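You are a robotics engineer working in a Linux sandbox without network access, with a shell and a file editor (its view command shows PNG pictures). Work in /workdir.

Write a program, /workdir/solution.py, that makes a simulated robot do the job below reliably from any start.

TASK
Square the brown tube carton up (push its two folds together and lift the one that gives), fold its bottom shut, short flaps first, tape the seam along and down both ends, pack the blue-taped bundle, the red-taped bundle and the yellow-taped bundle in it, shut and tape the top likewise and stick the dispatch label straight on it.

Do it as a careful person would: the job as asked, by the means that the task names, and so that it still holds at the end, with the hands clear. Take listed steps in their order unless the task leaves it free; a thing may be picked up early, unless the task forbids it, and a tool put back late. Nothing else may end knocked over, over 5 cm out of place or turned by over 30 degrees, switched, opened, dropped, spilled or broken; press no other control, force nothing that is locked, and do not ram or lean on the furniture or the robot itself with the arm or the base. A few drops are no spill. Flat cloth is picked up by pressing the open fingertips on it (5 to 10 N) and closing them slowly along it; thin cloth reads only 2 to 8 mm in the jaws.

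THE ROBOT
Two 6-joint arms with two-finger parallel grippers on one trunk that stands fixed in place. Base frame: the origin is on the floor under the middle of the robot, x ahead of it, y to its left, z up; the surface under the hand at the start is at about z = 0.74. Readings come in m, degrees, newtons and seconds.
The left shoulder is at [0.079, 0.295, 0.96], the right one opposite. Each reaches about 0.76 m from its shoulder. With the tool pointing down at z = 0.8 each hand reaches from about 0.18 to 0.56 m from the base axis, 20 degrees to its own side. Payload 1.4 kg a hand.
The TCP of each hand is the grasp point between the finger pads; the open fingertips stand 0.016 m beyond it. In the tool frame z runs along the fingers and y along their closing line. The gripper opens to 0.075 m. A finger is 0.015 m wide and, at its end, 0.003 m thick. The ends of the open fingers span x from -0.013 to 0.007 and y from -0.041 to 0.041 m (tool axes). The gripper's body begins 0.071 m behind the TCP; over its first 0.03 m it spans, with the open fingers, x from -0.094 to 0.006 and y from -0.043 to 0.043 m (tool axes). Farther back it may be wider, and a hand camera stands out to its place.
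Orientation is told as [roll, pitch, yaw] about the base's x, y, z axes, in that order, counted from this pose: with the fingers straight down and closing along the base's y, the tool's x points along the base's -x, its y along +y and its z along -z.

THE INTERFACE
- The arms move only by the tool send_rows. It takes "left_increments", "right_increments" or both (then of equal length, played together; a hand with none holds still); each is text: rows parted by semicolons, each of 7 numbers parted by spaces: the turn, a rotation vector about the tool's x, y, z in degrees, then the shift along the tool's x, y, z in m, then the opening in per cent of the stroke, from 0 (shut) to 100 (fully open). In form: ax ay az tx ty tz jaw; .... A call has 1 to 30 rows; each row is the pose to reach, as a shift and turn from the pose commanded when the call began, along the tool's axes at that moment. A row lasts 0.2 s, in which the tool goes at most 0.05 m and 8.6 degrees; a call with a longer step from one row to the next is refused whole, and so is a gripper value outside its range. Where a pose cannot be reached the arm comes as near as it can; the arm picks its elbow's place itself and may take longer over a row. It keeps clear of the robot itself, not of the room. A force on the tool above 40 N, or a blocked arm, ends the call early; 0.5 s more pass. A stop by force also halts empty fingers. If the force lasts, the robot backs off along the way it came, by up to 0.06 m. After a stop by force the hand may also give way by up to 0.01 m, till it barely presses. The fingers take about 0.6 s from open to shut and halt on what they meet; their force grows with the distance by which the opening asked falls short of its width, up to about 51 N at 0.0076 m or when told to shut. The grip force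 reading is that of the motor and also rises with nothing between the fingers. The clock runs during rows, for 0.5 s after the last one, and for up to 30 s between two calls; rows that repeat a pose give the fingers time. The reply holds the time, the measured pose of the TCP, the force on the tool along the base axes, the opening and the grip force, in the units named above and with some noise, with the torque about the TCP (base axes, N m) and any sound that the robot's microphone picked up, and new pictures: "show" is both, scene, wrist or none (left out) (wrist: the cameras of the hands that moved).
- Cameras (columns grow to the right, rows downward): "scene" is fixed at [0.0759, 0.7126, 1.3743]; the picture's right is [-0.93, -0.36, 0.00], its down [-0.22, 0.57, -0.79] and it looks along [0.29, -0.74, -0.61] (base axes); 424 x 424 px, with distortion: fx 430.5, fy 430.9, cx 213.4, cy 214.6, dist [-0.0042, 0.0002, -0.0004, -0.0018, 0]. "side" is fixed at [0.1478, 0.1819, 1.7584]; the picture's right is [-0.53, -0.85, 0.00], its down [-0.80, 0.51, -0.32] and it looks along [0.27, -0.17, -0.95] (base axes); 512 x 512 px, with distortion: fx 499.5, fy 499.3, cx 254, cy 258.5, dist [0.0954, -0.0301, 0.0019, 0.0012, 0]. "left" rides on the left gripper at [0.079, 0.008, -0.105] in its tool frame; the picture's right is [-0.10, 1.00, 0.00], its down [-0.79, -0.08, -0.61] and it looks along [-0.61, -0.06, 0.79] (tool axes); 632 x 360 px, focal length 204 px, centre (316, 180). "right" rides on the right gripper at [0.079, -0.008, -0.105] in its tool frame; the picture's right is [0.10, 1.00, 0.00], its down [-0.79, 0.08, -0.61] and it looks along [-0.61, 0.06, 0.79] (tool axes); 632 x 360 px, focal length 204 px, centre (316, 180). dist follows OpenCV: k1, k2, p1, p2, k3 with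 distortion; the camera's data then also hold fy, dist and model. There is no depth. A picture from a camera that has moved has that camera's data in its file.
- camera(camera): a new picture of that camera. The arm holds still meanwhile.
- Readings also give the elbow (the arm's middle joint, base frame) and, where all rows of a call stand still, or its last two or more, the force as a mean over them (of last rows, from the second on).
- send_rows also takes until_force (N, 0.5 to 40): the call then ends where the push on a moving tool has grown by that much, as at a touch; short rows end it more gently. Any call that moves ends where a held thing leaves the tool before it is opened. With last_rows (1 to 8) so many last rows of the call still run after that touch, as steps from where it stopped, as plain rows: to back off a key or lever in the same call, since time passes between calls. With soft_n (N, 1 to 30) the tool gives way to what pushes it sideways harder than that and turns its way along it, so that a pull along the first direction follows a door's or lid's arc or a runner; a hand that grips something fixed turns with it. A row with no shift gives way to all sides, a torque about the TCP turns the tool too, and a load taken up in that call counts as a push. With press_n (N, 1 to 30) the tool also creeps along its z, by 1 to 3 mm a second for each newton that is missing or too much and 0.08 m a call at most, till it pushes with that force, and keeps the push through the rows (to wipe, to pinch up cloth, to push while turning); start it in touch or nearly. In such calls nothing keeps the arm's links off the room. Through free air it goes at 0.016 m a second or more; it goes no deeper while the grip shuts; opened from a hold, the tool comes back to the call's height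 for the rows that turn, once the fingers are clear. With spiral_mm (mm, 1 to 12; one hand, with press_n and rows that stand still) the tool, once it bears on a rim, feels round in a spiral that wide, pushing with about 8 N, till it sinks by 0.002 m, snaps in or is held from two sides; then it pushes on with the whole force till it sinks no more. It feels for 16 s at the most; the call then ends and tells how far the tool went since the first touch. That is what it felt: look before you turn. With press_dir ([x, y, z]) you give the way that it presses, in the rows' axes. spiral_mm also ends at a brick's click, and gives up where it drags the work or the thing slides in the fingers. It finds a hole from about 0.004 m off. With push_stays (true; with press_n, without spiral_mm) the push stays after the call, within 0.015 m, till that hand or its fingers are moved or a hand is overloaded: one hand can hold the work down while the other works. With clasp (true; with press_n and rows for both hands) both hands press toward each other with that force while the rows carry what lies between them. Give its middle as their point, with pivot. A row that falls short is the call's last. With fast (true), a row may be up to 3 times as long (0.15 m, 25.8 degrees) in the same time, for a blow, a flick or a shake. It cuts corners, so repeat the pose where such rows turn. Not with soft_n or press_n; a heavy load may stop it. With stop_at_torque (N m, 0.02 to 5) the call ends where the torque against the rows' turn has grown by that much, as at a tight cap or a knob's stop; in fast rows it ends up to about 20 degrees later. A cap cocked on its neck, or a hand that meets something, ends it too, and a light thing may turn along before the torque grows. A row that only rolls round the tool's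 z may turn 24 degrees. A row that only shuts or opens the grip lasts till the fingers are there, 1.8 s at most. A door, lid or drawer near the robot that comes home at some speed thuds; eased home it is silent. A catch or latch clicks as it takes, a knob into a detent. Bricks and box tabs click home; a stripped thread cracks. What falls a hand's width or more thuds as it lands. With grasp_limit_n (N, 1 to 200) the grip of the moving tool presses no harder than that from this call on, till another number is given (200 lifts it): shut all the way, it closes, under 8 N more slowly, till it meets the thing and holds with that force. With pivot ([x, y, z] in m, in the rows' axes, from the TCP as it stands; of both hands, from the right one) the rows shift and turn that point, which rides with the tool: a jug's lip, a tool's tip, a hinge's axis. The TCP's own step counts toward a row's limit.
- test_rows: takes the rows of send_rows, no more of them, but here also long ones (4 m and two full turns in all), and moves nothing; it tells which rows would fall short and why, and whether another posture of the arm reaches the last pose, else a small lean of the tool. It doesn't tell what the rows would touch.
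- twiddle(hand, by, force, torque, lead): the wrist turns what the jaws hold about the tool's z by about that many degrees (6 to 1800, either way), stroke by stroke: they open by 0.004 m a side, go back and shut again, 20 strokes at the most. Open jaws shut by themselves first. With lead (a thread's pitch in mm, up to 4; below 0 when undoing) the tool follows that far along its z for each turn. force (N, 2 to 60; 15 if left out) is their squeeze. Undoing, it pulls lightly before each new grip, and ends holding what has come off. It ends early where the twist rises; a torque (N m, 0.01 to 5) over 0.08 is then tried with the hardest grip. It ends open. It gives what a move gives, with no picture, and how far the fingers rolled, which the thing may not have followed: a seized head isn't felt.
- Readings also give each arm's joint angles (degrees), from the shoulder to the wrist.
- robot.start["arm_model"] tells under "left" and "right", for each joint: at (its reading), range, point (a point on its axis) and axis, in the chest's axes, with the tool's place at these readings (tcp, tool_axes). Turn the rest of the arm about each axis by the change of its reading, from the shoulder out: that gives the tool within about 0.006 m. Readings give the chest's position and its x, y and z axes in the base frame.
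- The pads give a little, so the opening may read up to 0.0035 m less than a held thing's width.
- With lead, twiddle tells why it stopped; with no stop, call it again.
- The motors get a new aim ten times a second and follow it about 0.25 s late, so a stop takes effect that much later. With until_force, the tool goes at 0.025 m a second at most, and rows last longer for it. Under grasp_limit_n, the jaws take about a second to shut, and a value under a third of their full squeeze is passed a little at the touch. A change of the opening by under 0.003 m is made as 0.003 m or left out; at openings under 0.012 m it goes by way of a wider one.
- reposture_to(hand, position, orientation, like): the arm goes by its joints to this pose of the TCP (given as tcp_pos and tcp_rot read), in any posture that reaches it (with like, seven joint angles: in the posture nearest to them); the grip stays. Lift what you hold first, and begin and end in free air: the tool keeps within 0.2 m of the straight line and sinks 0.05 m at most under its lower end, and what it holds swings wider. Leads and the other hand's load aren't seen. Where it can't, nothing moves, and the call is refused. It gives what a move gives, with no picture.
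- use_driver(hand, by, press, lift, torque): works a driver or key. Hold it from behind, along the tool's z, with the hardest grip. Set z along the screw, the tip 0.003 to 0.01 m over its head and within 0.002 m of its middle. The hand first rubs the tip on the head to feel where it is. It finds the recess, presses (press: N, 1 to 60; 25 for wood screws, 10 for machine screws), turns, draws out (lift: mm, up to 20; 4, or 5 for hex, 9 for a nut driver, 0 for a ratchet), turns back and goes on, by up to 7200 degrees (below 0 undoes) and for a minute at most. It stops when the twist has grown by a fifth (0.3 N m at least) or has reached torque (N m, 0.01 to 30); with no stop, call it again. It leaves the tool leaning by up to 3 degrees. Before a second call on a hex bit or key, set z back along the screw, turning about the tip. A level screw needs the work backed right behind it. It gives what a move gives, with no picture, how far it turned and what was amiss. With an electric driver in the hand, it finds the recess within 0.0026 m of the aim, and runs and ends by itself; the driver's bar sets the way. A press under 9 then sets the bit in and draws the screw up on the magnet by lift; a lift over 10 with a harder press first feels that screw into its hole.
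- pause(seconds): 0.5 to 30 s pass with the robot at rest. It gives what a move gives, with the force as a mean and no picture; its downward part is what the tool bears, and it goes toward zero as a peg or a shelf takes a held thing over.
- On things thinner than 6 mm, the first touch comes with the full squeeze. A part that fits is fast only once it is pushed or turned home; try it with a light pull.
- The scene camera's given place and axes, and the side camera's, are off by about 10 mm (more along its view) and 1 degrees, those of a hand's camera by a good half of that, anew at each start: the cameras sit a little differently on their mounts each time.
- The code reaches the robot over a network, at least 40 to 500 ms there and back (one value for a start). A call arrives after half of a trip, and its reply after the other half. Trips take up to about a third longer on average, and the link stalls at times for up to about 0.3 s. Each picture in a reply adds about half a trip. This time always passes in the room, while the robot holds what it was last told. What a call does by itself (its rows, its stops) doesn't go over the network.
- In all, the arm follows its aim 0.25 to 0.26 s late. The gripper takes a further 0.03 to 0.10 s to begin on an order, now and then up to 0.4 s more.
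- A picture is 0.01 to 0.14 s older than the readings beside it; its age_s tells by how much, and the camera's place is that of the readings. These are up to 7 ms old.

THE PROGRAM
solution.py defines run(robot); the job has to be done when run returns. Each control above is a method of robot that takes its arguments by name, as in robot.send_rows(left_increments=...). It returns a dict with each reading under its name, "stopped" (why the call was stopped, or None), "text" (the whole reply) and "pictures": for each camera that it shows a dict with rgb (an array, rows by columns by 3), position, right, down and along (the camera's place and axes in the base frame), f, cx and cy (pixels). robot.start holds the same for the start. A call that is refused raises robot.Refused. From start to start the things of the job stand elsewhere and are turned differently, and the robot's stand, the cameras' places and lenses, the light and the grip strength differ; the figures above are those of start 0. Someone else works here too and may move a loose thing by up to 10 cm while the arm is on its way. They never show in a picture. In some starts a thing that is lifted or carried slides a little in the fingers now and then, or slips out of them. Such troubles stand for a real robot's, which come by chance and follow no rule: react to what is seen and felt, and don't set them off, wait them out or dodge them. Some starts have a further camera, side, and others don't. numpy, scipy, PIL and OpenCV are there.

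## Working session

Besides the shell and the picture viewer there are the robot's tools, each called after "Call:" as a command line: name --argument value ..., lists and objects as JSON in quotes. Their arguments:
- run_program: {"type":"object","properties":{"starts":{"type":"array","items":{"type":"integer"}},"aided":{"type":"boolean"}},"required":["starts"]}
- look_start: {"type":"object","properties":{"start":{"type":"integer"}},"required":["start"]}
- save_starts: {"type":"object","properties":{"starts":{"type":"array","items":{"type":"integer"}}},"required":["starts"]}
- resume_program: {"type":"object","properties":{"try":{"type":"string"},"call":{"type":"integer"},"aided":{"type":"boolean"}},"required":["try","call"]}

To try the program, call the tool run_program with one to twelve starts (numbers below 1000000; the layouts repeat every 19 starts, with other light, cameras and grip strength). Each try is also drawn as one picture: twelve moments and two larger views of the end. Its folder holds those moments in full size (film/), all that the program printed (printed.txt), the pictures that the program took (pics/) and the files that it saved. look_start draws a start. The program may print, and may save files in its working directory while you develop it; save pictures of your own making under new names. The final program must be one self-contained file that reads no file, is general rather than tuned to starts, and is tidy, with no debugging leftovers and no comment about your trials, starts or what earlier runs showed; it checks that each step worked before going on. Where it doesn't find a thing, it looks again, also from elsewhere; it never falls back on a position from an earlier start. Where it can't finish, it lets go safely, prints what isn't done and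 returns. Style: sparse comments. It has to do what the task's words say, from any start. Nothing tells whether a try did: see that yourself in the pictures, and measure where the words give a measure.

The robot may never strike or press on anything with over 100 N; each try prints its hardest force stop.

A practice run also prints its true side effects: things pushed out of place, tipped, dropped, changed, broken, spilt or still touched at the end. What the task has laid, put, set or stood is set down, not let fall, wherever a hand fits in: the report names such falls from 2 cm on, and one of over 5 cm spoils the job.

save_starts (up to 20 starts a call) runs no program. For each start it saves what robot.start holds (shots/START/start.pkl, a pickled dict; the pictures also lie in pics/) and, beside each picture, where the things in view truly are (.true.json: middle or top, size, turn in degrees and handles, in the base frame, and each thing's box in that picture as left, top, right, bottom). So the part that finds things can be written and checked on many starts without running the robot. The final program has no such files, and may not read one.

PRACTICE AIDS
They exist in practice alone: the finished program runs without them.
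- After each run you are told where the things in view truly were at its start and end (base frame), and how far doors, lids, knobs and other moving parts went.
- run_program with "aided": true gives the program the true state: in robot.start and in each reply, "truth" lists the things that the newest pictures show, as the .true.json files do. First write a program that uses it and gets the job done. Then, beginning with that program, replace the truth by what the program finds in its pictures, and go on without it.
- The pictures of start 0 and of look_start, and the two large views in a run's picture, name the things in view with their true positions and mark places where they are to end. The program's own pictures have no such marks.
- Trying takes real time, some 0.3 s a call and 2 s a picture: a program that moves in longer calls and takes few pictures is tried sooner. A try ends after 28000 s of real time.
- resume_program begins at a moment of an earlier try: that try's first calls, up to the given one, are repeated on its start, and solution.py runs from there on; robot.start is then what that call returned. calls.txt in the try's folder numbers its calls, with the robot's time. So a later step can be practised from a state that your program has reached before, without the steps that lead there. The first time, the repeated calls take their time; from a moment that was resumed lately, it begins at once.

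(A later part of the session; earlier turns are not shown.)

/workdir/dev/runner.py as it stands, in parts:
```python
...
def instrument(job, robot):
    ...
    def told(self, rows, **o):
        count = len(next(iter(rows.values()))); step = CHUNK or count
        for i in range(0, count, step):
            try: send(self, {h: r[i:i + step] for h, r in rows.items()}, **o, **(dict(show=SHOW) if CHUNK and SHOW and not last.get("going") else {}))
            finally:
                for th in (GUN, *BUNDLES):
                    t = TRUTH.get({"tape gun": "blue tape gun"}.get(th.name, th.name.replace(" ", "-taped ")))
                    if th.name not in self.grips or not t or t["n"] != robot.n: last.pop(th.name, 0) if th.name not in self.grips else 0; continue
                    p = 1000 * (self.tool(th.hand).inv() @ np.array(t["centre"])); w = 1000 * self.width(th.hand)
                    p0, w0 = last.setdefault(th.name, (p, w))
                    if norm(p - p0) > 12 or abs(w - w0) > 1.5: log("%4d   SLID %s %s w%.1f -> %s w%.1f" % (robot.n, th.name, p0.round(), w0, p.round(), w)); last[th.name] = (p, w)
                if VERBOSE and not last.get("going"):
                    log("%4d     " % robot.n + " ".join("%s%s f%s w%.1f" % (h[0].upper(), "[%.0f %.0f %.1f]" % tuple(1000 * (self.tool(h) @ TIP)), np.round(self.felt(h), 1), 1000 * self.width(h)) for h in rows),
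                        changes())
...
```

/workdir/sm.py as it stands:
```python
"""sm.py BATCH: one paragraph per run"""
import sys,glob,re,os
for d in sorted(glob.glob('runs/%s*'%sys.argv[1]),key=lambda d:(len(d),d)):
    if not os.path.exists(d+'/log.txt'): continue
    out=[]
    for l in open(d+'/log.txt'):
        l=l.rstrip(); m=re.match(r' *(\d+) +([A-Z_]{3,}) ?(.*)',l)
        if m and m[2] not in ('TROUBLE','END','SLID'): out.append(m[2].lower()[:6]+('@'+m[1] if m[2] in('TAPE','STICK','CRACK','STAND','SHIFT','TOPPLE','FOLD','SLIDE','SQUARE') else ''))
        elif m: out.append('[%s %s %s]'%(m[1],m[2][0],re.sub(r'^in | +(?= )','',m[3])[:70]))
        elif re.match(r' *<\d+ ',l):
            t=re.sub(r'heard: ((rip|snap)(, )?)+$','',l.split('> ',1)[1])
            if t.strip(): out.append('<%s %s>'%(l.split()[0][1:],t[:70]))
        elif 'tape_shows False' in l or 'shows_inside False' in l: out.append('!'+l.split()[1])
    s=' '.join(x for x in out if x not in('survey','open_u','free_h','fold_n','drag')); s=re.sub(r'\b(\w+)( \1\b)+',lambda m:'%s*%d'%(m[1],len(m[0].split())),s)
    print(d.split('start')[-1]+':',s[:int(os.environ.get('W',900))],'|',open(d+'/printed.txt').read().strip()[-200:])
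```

```bash
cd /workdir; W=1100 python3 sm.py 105
```

```text
0: park [65 S yellow bundle [12. 4. 7.] w38.3 -> [ 8. -18. 7.] w38.3] [68 S yellow bundle [ 8. -18. 7.] w38.3 -> [ 9. -18. 6.] w60.3] park [84 S red bundle [12. 1. 8.] w38.3 -> [ 8. -17. 8.] w38.3] [87 S red bundle [ 8. -17. 8.] w38.3 -> [ 9. -19. 8.] w60.3] park [102 T check_grip: the blue bundle has slid in the fingers] [109 S blue bundle [8. 3. 9.] w38.3 -> [ 8. 3. 11.] w60.3] park [133 S blue bundle [9. 4. 9.] w38.3 -> [-11. 15. 8.] w38.3] [136 S blue bundle [-11. 15. 8.] w38.3 -> [-11. 14. 8.] w60.3] slide@140 crack@155 square@180 [194 T square: the tube has stayed flat] crack@202 square@227 [227 T stand_by: there is no room for the arms] square@236 [236 T stand_by: there is no room for the arms] square@244 [244 T stand_by: there is no room for the arms] square@252 [252 T stand_by: there is no room for the arms] square@260 [260 T stand_by: there is no room for the arms] square@268 [268 T stand_by: there is no room for the arms] square@276 [276 T stand_by: there is no room for the arms] square@284 [284 T stand_by: there is no room for the arms] [292 E t=428 cpu=78] | TROUBLE square_up there is no room for the arms
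1: park [66 S yellow bundle [-8. -5. 8.] w38.4 -> [-7. 4. 11.] w60.2] park [86 S red bundle [-9. -0. 8.] w38.4 -> [ 1. -5. 7.] w60.4] park [103 S blue bundle [-9. 0. 8.] w38.4 -> [ 3. -5. 8.] w38.4] [106 S blue bundle [ 3. -5. 8.] w38.4 -> [ 2. -5. 8.] w60.3] slide@110 crack@125 square@152 stand@171 crease*2 fold@209 [209 T stand_by: there is no room for the arms] fold@217 [224 T fold: the carton is not where it was] fold@233 [233 T stand_by: there is no room for the arms] fold@241 [241 T stand_by: there is no room for the arms] fold@249 [249 T stand_by: there is no room for the arms] fold@257 [257 T stand_by: there is no room for the arms] fold@265 [265 T stand_by: there is no room for the arms] fold@273 [273 T stand_by: there is no room for the arms] [281 E t=573 cpu=147] | TROUBLE close there is no room for the arms
2: park [65 S yellow bundle [-7. -5. 10.] w38.4 -> [-20. 9. 9.] w38.4] [68 S yellow bundle [-20. 9. 9.] w38.4 -> [-21. 9. 8.] w60.2] park [89 S red bundle [-0. -7. 10.] w38.1 -> [ 13. -10. 10.] w60.2] park [138 T park: the blue bundle cannot be taken hold of] park [169 S blue bundle [-14. -9. 13.] w38.4 -> [ 6. -9. 1.] w38.1] [172 S blue bundle [ 6. -9. 1.] w38.1 -> [ 6. -10. 0.] w60.2] slide@176 crack@192 square@215 stand@234 crease*2 fold@272 [292 T fold_near: the flap is not in the fingers] fold@303 [317 T fold_near: the flap is not in the fingers] fold@328 tape@369 turn_g [383 S tape gun [-47. 23. 2.] w21.8 -> [-46. 23. 1.] w52.8] [400 S tape gun [ 40. -22. 20.] w21.4 -> [ 54. -15. 7.] w21.8] <422 stopped in row 13 (left hand): the arm was blocked (hand on something > [422 T move: a move was cut short (stopped in row 13 (left hand): the arm] [428 S tape gun [ 54. -15. 7.] w21.8 -> [ 48. -22. 18.] w21.8] [431 S tape gun [ 48. -22. 18.] w21.8 -> [ 47. -22.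 17.] w52.8] !tape_shows tape@448 [464 S tape gun [ 46. -22. -0.] w21.8 -> [ 61. -15. -14.] w21.8] <486 stopped in row 13 (left han | TROUBLE pack there is no room for the arms
4: park [63 S yellow bundle [-16. -20. 9.] w38.4 -> [26. 7. 11.] w38.4] [66 S yellow bundle [26. 7. 11.] w38.4 -> [26. 7. 8.] w60.5] park [86 S red bundle [-18. -13. 10.] w38.4 -> [-26. -5. 10.] w60.5] park [105 S blue bundle [-17. -10. 10.] w38.4 -> [-25. -6. 8.] w60.5] slide@109 crack@124 square@151 <152 stopped in row 9 (left hand): the arm was blocked; the commanded pose > [152 T move: a move was cut short (stopped in row 9 (left hand): the arm] square@160 stand@179 crease*2 fold@217 tape@254 turn_g [268 S tape gun [-60. 10. 6.] w21.9 -> [-58. 9. 5.] w52.9] [285 S tape gun [ 55. -10. 5.] w21.9 -> [ 60. -29. -3.] w21.9] <301 stopped in row 4 (left hand): the held thing left the tool; the comman> [301 T move: a move was cut short (stopped in row 4 (left hand): the held] [307 S tape gun [ 60. -29. -3.] w21.9 -> [ 57. -11. 4.] w21.9] [310 S tape gun [ 57. -11. 4.] w21.9 -> [ 57. -11. 3.] w52.9] fold@320 [320 T stand_by: there is no room for the arms] fold@328 [328 T stand_by: there is no room for the arms] fold@336 [336 T stand_by: there is no room for the arms] fold@344 [344 T stand_by | TROUBLE close there is no room for the arms
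9: park [68 S yellow bundle [-9. -2. 10.] w38.2 -> [-1. 3. 9.] w60.2] park [88 S red bundle [-10. 3. 7.] w38.4 -> [-4. -4. 5.] w60.2] park [108 S blue bundle [-9. 3. 9.] w38.2 -> [-3. -5. 7.] w60.2] slide@112 crack@128 square@153 stand@172 crease*2 fold@210 [210 T stand_by: there is no room for the arms] fold@218 [218 T stand_by: there is no room for the arms] fold@226 tape@273 [289 S tape gun [ 76. -24. 1.] w21.9 -> [ 61. -16. 8.] w21.9] <304 stopped in row 3 (left hand): the held thing left the tool; the comman> [304 T move: a move was cut short (stopped in row 3 (left hand): the held] [310 S tape gun [ 61. -16. 8.] w21.9 -> [ 76. -24. 1.] w21.9] [313 S tape gun [ 76. -24. 1.] w21.9 -> [ 77. -23. 0.] w52.8] fold@324 tape@354 [369 S tape gun [ 76. -23. -10.] w21.9 -> [64. -9. 1.] w21.9] [394 S tape gun [64. -9. 1.] w21.9 -> [57. -6. 12.] w21.9] [401 S tape gun [57. -6. 12.] w21.9 -> [ 80. -24. 6.] w21.9] [403 S tape gun [ 80. -24. 6.] w21.9 -> [ 81. -23. -8.] w21.9] [404 S tape gun [ 81. -23. -8.] w21.9 -> [ 89. -19. -16.] w52.8] fold@417 [417 T stand_by: there is no room for the arms] | TROUBLE close there is no room for the arms
10: [30 T go: no way for the right hand] park [62 S yellow bundle [ -6. -13. 8.] w38.4 -> [-13. 8. 10.] w38.4] [65 S yellow bundle [-13. 8. 10.] w38.4 -> [-12. 8. 7.] w60.5] park*2 [82 S red bundle [-16. -1. 9.] w38.4 -> [ 6. -10. 15.] w38.4] [85 S red bundle [ 6. -10. 15.] w38.4 -> [ 6. -11. 11.] w60.2] slide@89 crack@105 square@129 stand@157 crease*2 fold@196 tape@233 turn_g [248 S tape gun [-74. 12. 5.] w21.8 -> [-75. 13. 5.] w52.9] <287 stopped in row 13 (left hand): the arm was blocked (hand on something > [287 T move: a move was cut short (stopped in row 13 (left hand): the arm] [297 S tape gun [ 73. -14. -0.] w21.8 -> [ 78. -15. -1.] w52.9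] shift@314 <317 right hand out of reach, approached as far as the arm can: row 20 (row> [317 T move: a move was cut short (out of reach)] shift@325 <327 right hand out of reach, approached as far as the arm can: row 17 (row> [327 T move: a move was cut short (out of reach)] shift@335 topple@348 stand@363 put_in park [378 T stand_by: there is no room for the arms] put_in park [387 T stand_by: there is no room for the arms] put_in park [395 T stan | TROUBLE pack there is no room for the arms
11: [73 T survey: not found: tape gun] [73 E t=123 cpu=19] | TROUBLE survey not found: tape gun
17: park [68 S yellow bundle [-1. 2. 9.] w38.4 -> [-4. 1. 11.] w60.2] park [87 S red bundle [0. 0. 9.] w38.4 -> [-2. -4. 9.] w60.2] park [102 T check_grip: the blue bundle has slid in the fingers] [109 S blue bundle [1. 0. 8.] w38.4 -> [ 0. -1. 7.] w60.2] park [135 S blue bundle [1. 1. 8.] w38.4 -> [-1. -3. 6.] w60.2] slide@139 crack@154 square@179 stand@198 crease <220 the left wrist leant on something, up to 5 N> crease fold@236 tape@273 turn_g [287 S tape gun [-60. 17. 3.] w21.8 -> [-60. 18. 4.] w52.8] <324 stopped in row 9 (left hand): the held thing left the tool; the comman> [324 S tape gun [ 62. -16. -0.] w21.8 -> [ 54. -11. 9.] w21.8] [324 T move: a move was cut short (stopped in row 9 (left hand): the held] [330 S tape gun [ 54. -11. 9.] w21.8 -> [ 72. -17. 19.] w21.8] [332 S tape gun [ 72. -17. 19.] w21.8 -> [ 74. -17. 7.] w21.8] [333 S tape gun [ 74. -17. 7.] w21.8 -> [ 84. -16. 1.] w52.8] fold@351 tape@371 <405 stopped in row 10 (left hand): the held thing left the tool; the comma> [405 S tape gun [ 62. -17. -1.] w21.8 -> [ 57. -11. 9.] w21.8] [405 T move: a move was cut shor | TROUBLE close a move was cut short (stopped in row 6 (right hand): the held thing left the tool; the commanded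 pose is now the measured one)
```

```bash
cd /workdir && sed -i "s/if norm(p - p0) > 12 or abs(w - w0) > 1.5:/if 1.5 < abs(w - w0) < 12 or w < 10:/" dev/runner.py; W=210 ./lg 105_start2 "SLID" | sed -n '/== pack/,$p' | sed -n '18,62p'
```

```text
 702     L[374 18 781.7] f[-1.8  1.8 -6.4] w38.4 b(373 12 792 173) car(318 27 799 83)
   <703 send_rows> the left forearm leant on something, up to 8 N
 703     L[382 12 774.6] f[-2.7  2.6 -5.8] w38.4 b(383 6 786 173) car(314 19 806 86)
   <704 send_rows> the left forearm leant on something, up to 8 N
 704     L[382 13 774.9] f[-2.7  2.5 -5.7] w46.4 b(383 6 765 172) car(315 21 792 85) bt-6
   <705 send_rows> the left forearm leant on something, up to 7 N
 705     L[408 21 969.8] f[-0.2 -0.1  1.2] w46.4 bt-1
 706   shows_inside True 
 706 PUT_IN red bundle -1  t=1311
 706   plan taking 27 [facing=0 lean=0] 0.0s
 706   plan taking 27 [facing=0 lean=0] 0.0s
 707     L[408 21 970.3] f[-0.1 -0.1  0.9] w60.2 
 712   check red bundle True (0.348 0.619 114.1) true(0.362 0.610 0.758 24.0)
 713     L[348 620 761.1] f[ 0.1 -0.2 -0.6] w60.2 
 714     L[348 620 749.9] f[ 0.1 -0.2 -0.4] w60.2 
 715     L[347 620 749.4] f[ 0.3 -0.2 -0.9] w38.4 
 716     L[349 620 777.9] f[ 0.   0.  -0.7] w38.4 r(364 611 785 24)
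 719   grip red bundle [ 1.4 -0.6  1.   0.1 -0.6 -0. ] share 0.78 n 86 est [0.349 0.619 0.783] true(0.364 0.611 0.785 24.0) tilt 0
 719   plan packing 20 [lean=23] 0.0s
   <721 send_rows> stopped in row 23 (left hand): the held thing left the tool; the commanded pose is now the measured one
 721  TROUBLE in move: a move was cut short (stopped in row 23 (left hand): the hel
 721 FREE_HANDS   t=1343
 733   locate None C(0.406 0.014 84.5) c91 f[5 3 2 6] share [0.92, 0.92, 0.87, 0.8, 0.68, 0.6, 0.62] n 410 true(0.316 0.016 0.792 84.0)
 733 PUT_IN red bundle -1  t=1352
 733   plan taking -13 [facing=0 lean=0] 0.0s
 733 PARK red bundle  t=1352
 733   plan taking -9 [facing=-0.335 lean=12.9] 0.0s
 733   plan taking -9 [facing=-0.335 lean=12.9] 0.0s
 733  TROUBLE in stand_by: there is no room for the arms
 733 FREE_HANDS   t=1352
 741   locate None C(0.405 0.015 84.8) c91 f[5 3 2 5] share [0.94, 0.94, 0.89, 0.82, 0.66, 0.59, 0.61] n 410 true(0.316 0.016 0.792 84.0)
 741 PUT_IN red bundle -1  t=1359
 741   plan taking -13 [facing=0 lean=0] 0.0s
 741 PARK red bundle  t=1359
 741   plan taking -9 [facing=-0.437 lean=13] 0.0s
 741   plan taking -9 [facing=-0.437 lean=13] 0.0s
 741  TROUBLE in stand_by: there is no room for the arms
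 741 FREE_HANDS   t=1359
 749   locate None C(0.405 0.015 84.7) c91 f[5 3 2 5] share [0.93, 0.93, 0.88, 0.81, 0.7, 0.62, 0.63] n 422 true(0.316 0.016 0.792 84.0)
 749 PUT_IN red bundle -1  t=1365
 749   plan taking -14 [facing=0 lean=0] 0.0s
 749 PARK red bundle  t=1365
 749   plan taking -9 [facing=-1 lean=13] 0.0s
 749   plan taking -9 [facing=-1 lean=13] 0.0s
 749  TROUBLE in stand_by: there is no room for the arms
```

```bash
cd /workdir && W=210 ./lg 105_start4 "SLID" | sed -n '/ 254 TAPE/,/ 328 FOLD/p' | sed -n '18,70p'
```

```text
 272   check tape gun True (0.415 -0.374 42.3) true(0.415 -0.383 0.769 41.0)
 272   plan wielding 44 [lean=-9.3] 0.0s
 276   check tape gun True (0.414 -0.375 41.6) true(0.415 -0.383 0.769 41.0)
 277     R[380 -429 756.3] f[ 0.9  0.4 -2.5] w52.9 
 278     R[380 -427 746.7] f[ 0.8  0.4 -2.2] w52.9 
 279     R[380 -427 746.8] f[ 1.1  0.5 -2.7] w21.9 
 280     R[380 -427 773.6] f[-0.3 -0.3  0.2] w21.9 gun(414 -383 794 40)
 283   grip tape gun [ 1.4 -0.3 -2.8 -0.2 -1.6 -0.1] share 0.61 n 198 est [ 0.415 -0.373  0.797] true(0.414 -0.383 0.795 40.0) tilt 0
 283   plan taping 34 [lean=-9.3 astride_swing=-0.796 astride_lean=46.6 aside_at=0.0201 aside_swing=25.1 aside_lean=60] 0.7s
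 286     L[272 402 986.2] f[ 0.2 -0.1  0.4] w75.0 gun(606 -237 1083 -39)
 291   inspect True C(0.456 -0.119 142.0) c89 f[85 28 86 35] share [0.87] n 386 true(0.411 -0.192 0.871 -39.0)
 295   grip tape gun [ 1.1 -1.   1.3  0.2  0.9 -0.3] share 0.56 n 237 est [ 0.601 -0.227  1.076] true(0.606 -0.236 1.083 -39.0) tilt 90
 296     L[389 -73 993.4] f[ 0.1  0.6 -0.8] w75.0 fb31
 297     L[375 -61 947.1] f[ 1.1  1.  -3.7] w75.0 car(416 -171 871 -45) bt2
 298     L[368 -53 925.8] f[ 2.5 -0.3 -7. ] w55.9 car(423 -156 871 -49) fb28
 299     L[368 -54 924.3] f[  4.2  -1.7 -12.1] w43.0 car(426 -153 871 -50)
 300     L[366 -57 922.4] f[  5.8  -2.9 -17.9] w32.0 car(429 -152 871 -50) fb23
   <301 send_rows> stopped in row 4 (left hand): the held thing left the tool; the commanded pose is now the measured one
 301     L[370 -66 931.1] f[0. 0. 0.] w26.0 gun(592 -236 1048 -64) car(434 -154 872 -48) fb20
 301  TROUBLE in move: a move was cut short (stopped in row 4 (left hand): the held
 301 FREE_HANDS   t=551
 303     L[336 -36 1018.1] f[-1.2  1.2  1.6] w26.0 car(429 -154 871 -47)
 305     R[521 -258 1176.4] f[ 0.4  0.5 -0.7] w21.9 gun(523 -304 1125 -93) car(421 -147 871 -48)
 308     R[380 -429 750.9] f[ 0.3  0.3 -1.2] w21.9 gun(415 -385 773 41)
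 309     R[377 -429 746.5] f[ 1.3  0.6 -2. ] w21.9 gun(412 -385 769 40)
 310     R[377 -430 746.8] f[ 1.7  0.8 -2.8] w52.9 
 311     R[380 -427 806.2] f[-0.  -0.   0.6] w52.9 
 314   check tape gun True (0.412 -0.375 41.7) true(0.412 -0.385 0.769 40.0)
 320   locate None C(0.475 -0.081 132.8) c90 f[81 22 88 35] share [0.87, 0.37, 0.42, 0.49, 0.71, 0.87, 0.7] n 469 true(0.421 -0.147 0.871 -48.0)
 320   spot (0.451 -0.109 142.7) 35 9.6s
 320 FOLD (0.451 -0.109 142.7)  t=585
 320   plan folding -235 [lean=74.1 along=0.0881 swing=-0.048 near_lean=86 near_along=0.075] 0.6s
 320  TROUBLE in stand_by: there is no room for the arms
 320 FREE_HANDS   t=585
 328   locate None C(0.476 -0.082 132.7) c90 f[84 21 85 36] share [0.88, 0.63, 0.66, 0.74, 0.89, 0.89, 0.75] n 512 true(0.421 -0.147 0.871 -48.0)
 328   spot (0.442 -0.114 141.1) 36 9.7s
 328 FOLD (0.442 -0.114 141.1)  t=602
```

```bash
cd /workdir && W=150 ./lg 105_start4 "SLID" | sed -n '/ 217 FOLD/,/ 254 TAPE/p'; for r in 104_start7 105_start9 105_start17 105_start2 105_start10; do grep -h "plan folding" runs/$r/log.txt | head -3 | cut -c1-120 | awk -v r=$r '$4>-8{print r,$0}' | tail -1; grep -B1 -h "[0-9] TAPE" runs/$r/log.txt | grep inspect | head -1 | cut -c1-80; done
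```

```text
 217 FOLD (0.450 -0.117 142.4)  t=388
 217   plan folding 6 [lean=68 along=0.0804 swing=3.85 near_lean=71.8 near_along=0.0879] 0.9s
 218     L[272 398 986.1] f[0.1 0.3 0.1] w29.9 
 224   inspect True C(0.378 -0.003 80.5) c88 f[50  0 52 -2] share [0.82] n 516 true(0.308 0.004 0.871 -99.0)
 225     L[472 58 980.3] f[-0.3  0.8  0.7] w29.9 
 226     L[473 57 980.5] f[-0.8  1.2  0.9] w2.8 car(310 9 871 -100)
 227     L[473 59 979.7] f[-0.6  1.4  0.8] w2.8 
 228     R[386 108 924.6] f[  0.3   0.6 -10.6] w0.0 lb84 rb78
 229     L[435 71 965.3] f[ 1.2 -3.7 -7.6] w2.8 car(313 2 871 -99) bb38 lb129 lw92 rb87
 230     R[330 39 1002.4] f[-0.8 -2.2  2.6] w0.0 lb88 rb84
 231     L[430 69 960.5] f[-0.3 -0.  -2.7] w2.8 car(315 -1 871 -99) bb48 fb-6 rb86
 232     L[430 67 959.8] f[ 0.  -0.9 -3.6] w2.8 
 232 FOLD_NEAR namespace(ease=np.fl  t=430
 233     R[331 39 1003.5] f[-0.8 -1.9  2.2] w29.9 
 235     R[283 -75 979.1] f[ 0.9  3.2 -1.8] w29.9 
 236     R[285 -75 979.1] f[-0.1  1.5 -1. ] w2.5 car(309 0 872 -101) fb-2
 237     R[285 -75 979.4] f[-0.6  0.4 -0.3] w2.5 
 239     R[337 -81 963.3] f[-4.6 -1.6 -4.3] w2.5 car(316 -2 871 -99) bt5 fb44
 240     R[330 -80 970.2] f[-3.5 -1.1 -2.6] w2.5 bt4 fb36
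 241     R[325 -79 969.1] f[-1.6 -1.4 -1. ] w22.5 fb28
 242     R[322 -124 974.4] f[ 0.5 -0.3  0.4] w22.5 
 242 DRAG namespace(ease=np.fl (0.450 -0.117 142.4)  t=453
 244     L[409 -42 959.5] f[-0.1  0.9 -2.7] w2.8 car(407 -194 871 -39) bb50 bt0
 245     L[411 -41 959.5] f[ 0.5  0.7 -2.8] w2.8 
 248   inspect True C(0.452 -0.121 142.1) c89 f[86 41 86 49] share [0.86] n 382 true(0.408 -0.195 0.871 -39.0)
 249     L[418 -39 967.2] f[ 0.2 -0.  -0.3] w2.8 car(411 -197 872 -38) bb42 lb86 lw90
 250     L[418 -39 967.4] f[ 0.3 -0.1 -0.5] w22.8 bb35
 251     L[377 -25 979.9] f[ 0.4 -0.2 -0.7] w22.8 
 254   inspect True C(0.453 -0.122 143.6) c88 f[85 28 86 33] share [0.96] n 509 true(0.410 -0.196 0.871 -37.0)
 254   plan taping 26 [lean=-9.3 astride_swing=0.886 astride_lean=49 aside_at=0.0201 aside_swing=26.9 aside_lean=55.4] 1.0s
 254 TAPE   t=467
104_start7  738   plan folding 2 [lean=77 along=0.0942 swing=-1.05 near_lean=77.5 near_along=0.0875] 0.7s
105_start9  226   plan folding 5 [lean=62.5 along=0.0814 swing=3.4 near_lean=76.3 near_along=0.0878] 0.9s
105_start17  424   plan folding 21 [lean=54 along=0.0804 swing=-0.117 near_lean=74 near_along=0.088] 0.3s
105_start2  328   plan folding 34 [lean=64.4 along=0.0864 swing=-0.0788 near_lean=80.9 near_along=0.0871] 0.5s
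105_start10  196   plan folding 14 [lean=68.3 along=0.0878 swing=5.11 near_lean=81.1 near_along=0.087] 0.9s
```

```bash
cd /workdir; wc -l src/*.py; ls runs | tail -12
```

```text
   197 src/10_geometry.py
   162 src/20_arm.py
   160 src/30_motion.py
   221 src/40_sight.py
   137 src/50_things.py
   228 src/60_looking.py
   302 src/65_planning.py
   275 src/70_opening.py
   296 src/80_closing.py
   260 src/90_packing.py
    16 src/95_run.py
  2254 total
104_start2
104_start4
104_start7
105_start0
105_start1
105_start10
105_start11
105_start17
105_start2
105_start4
105_start9
```

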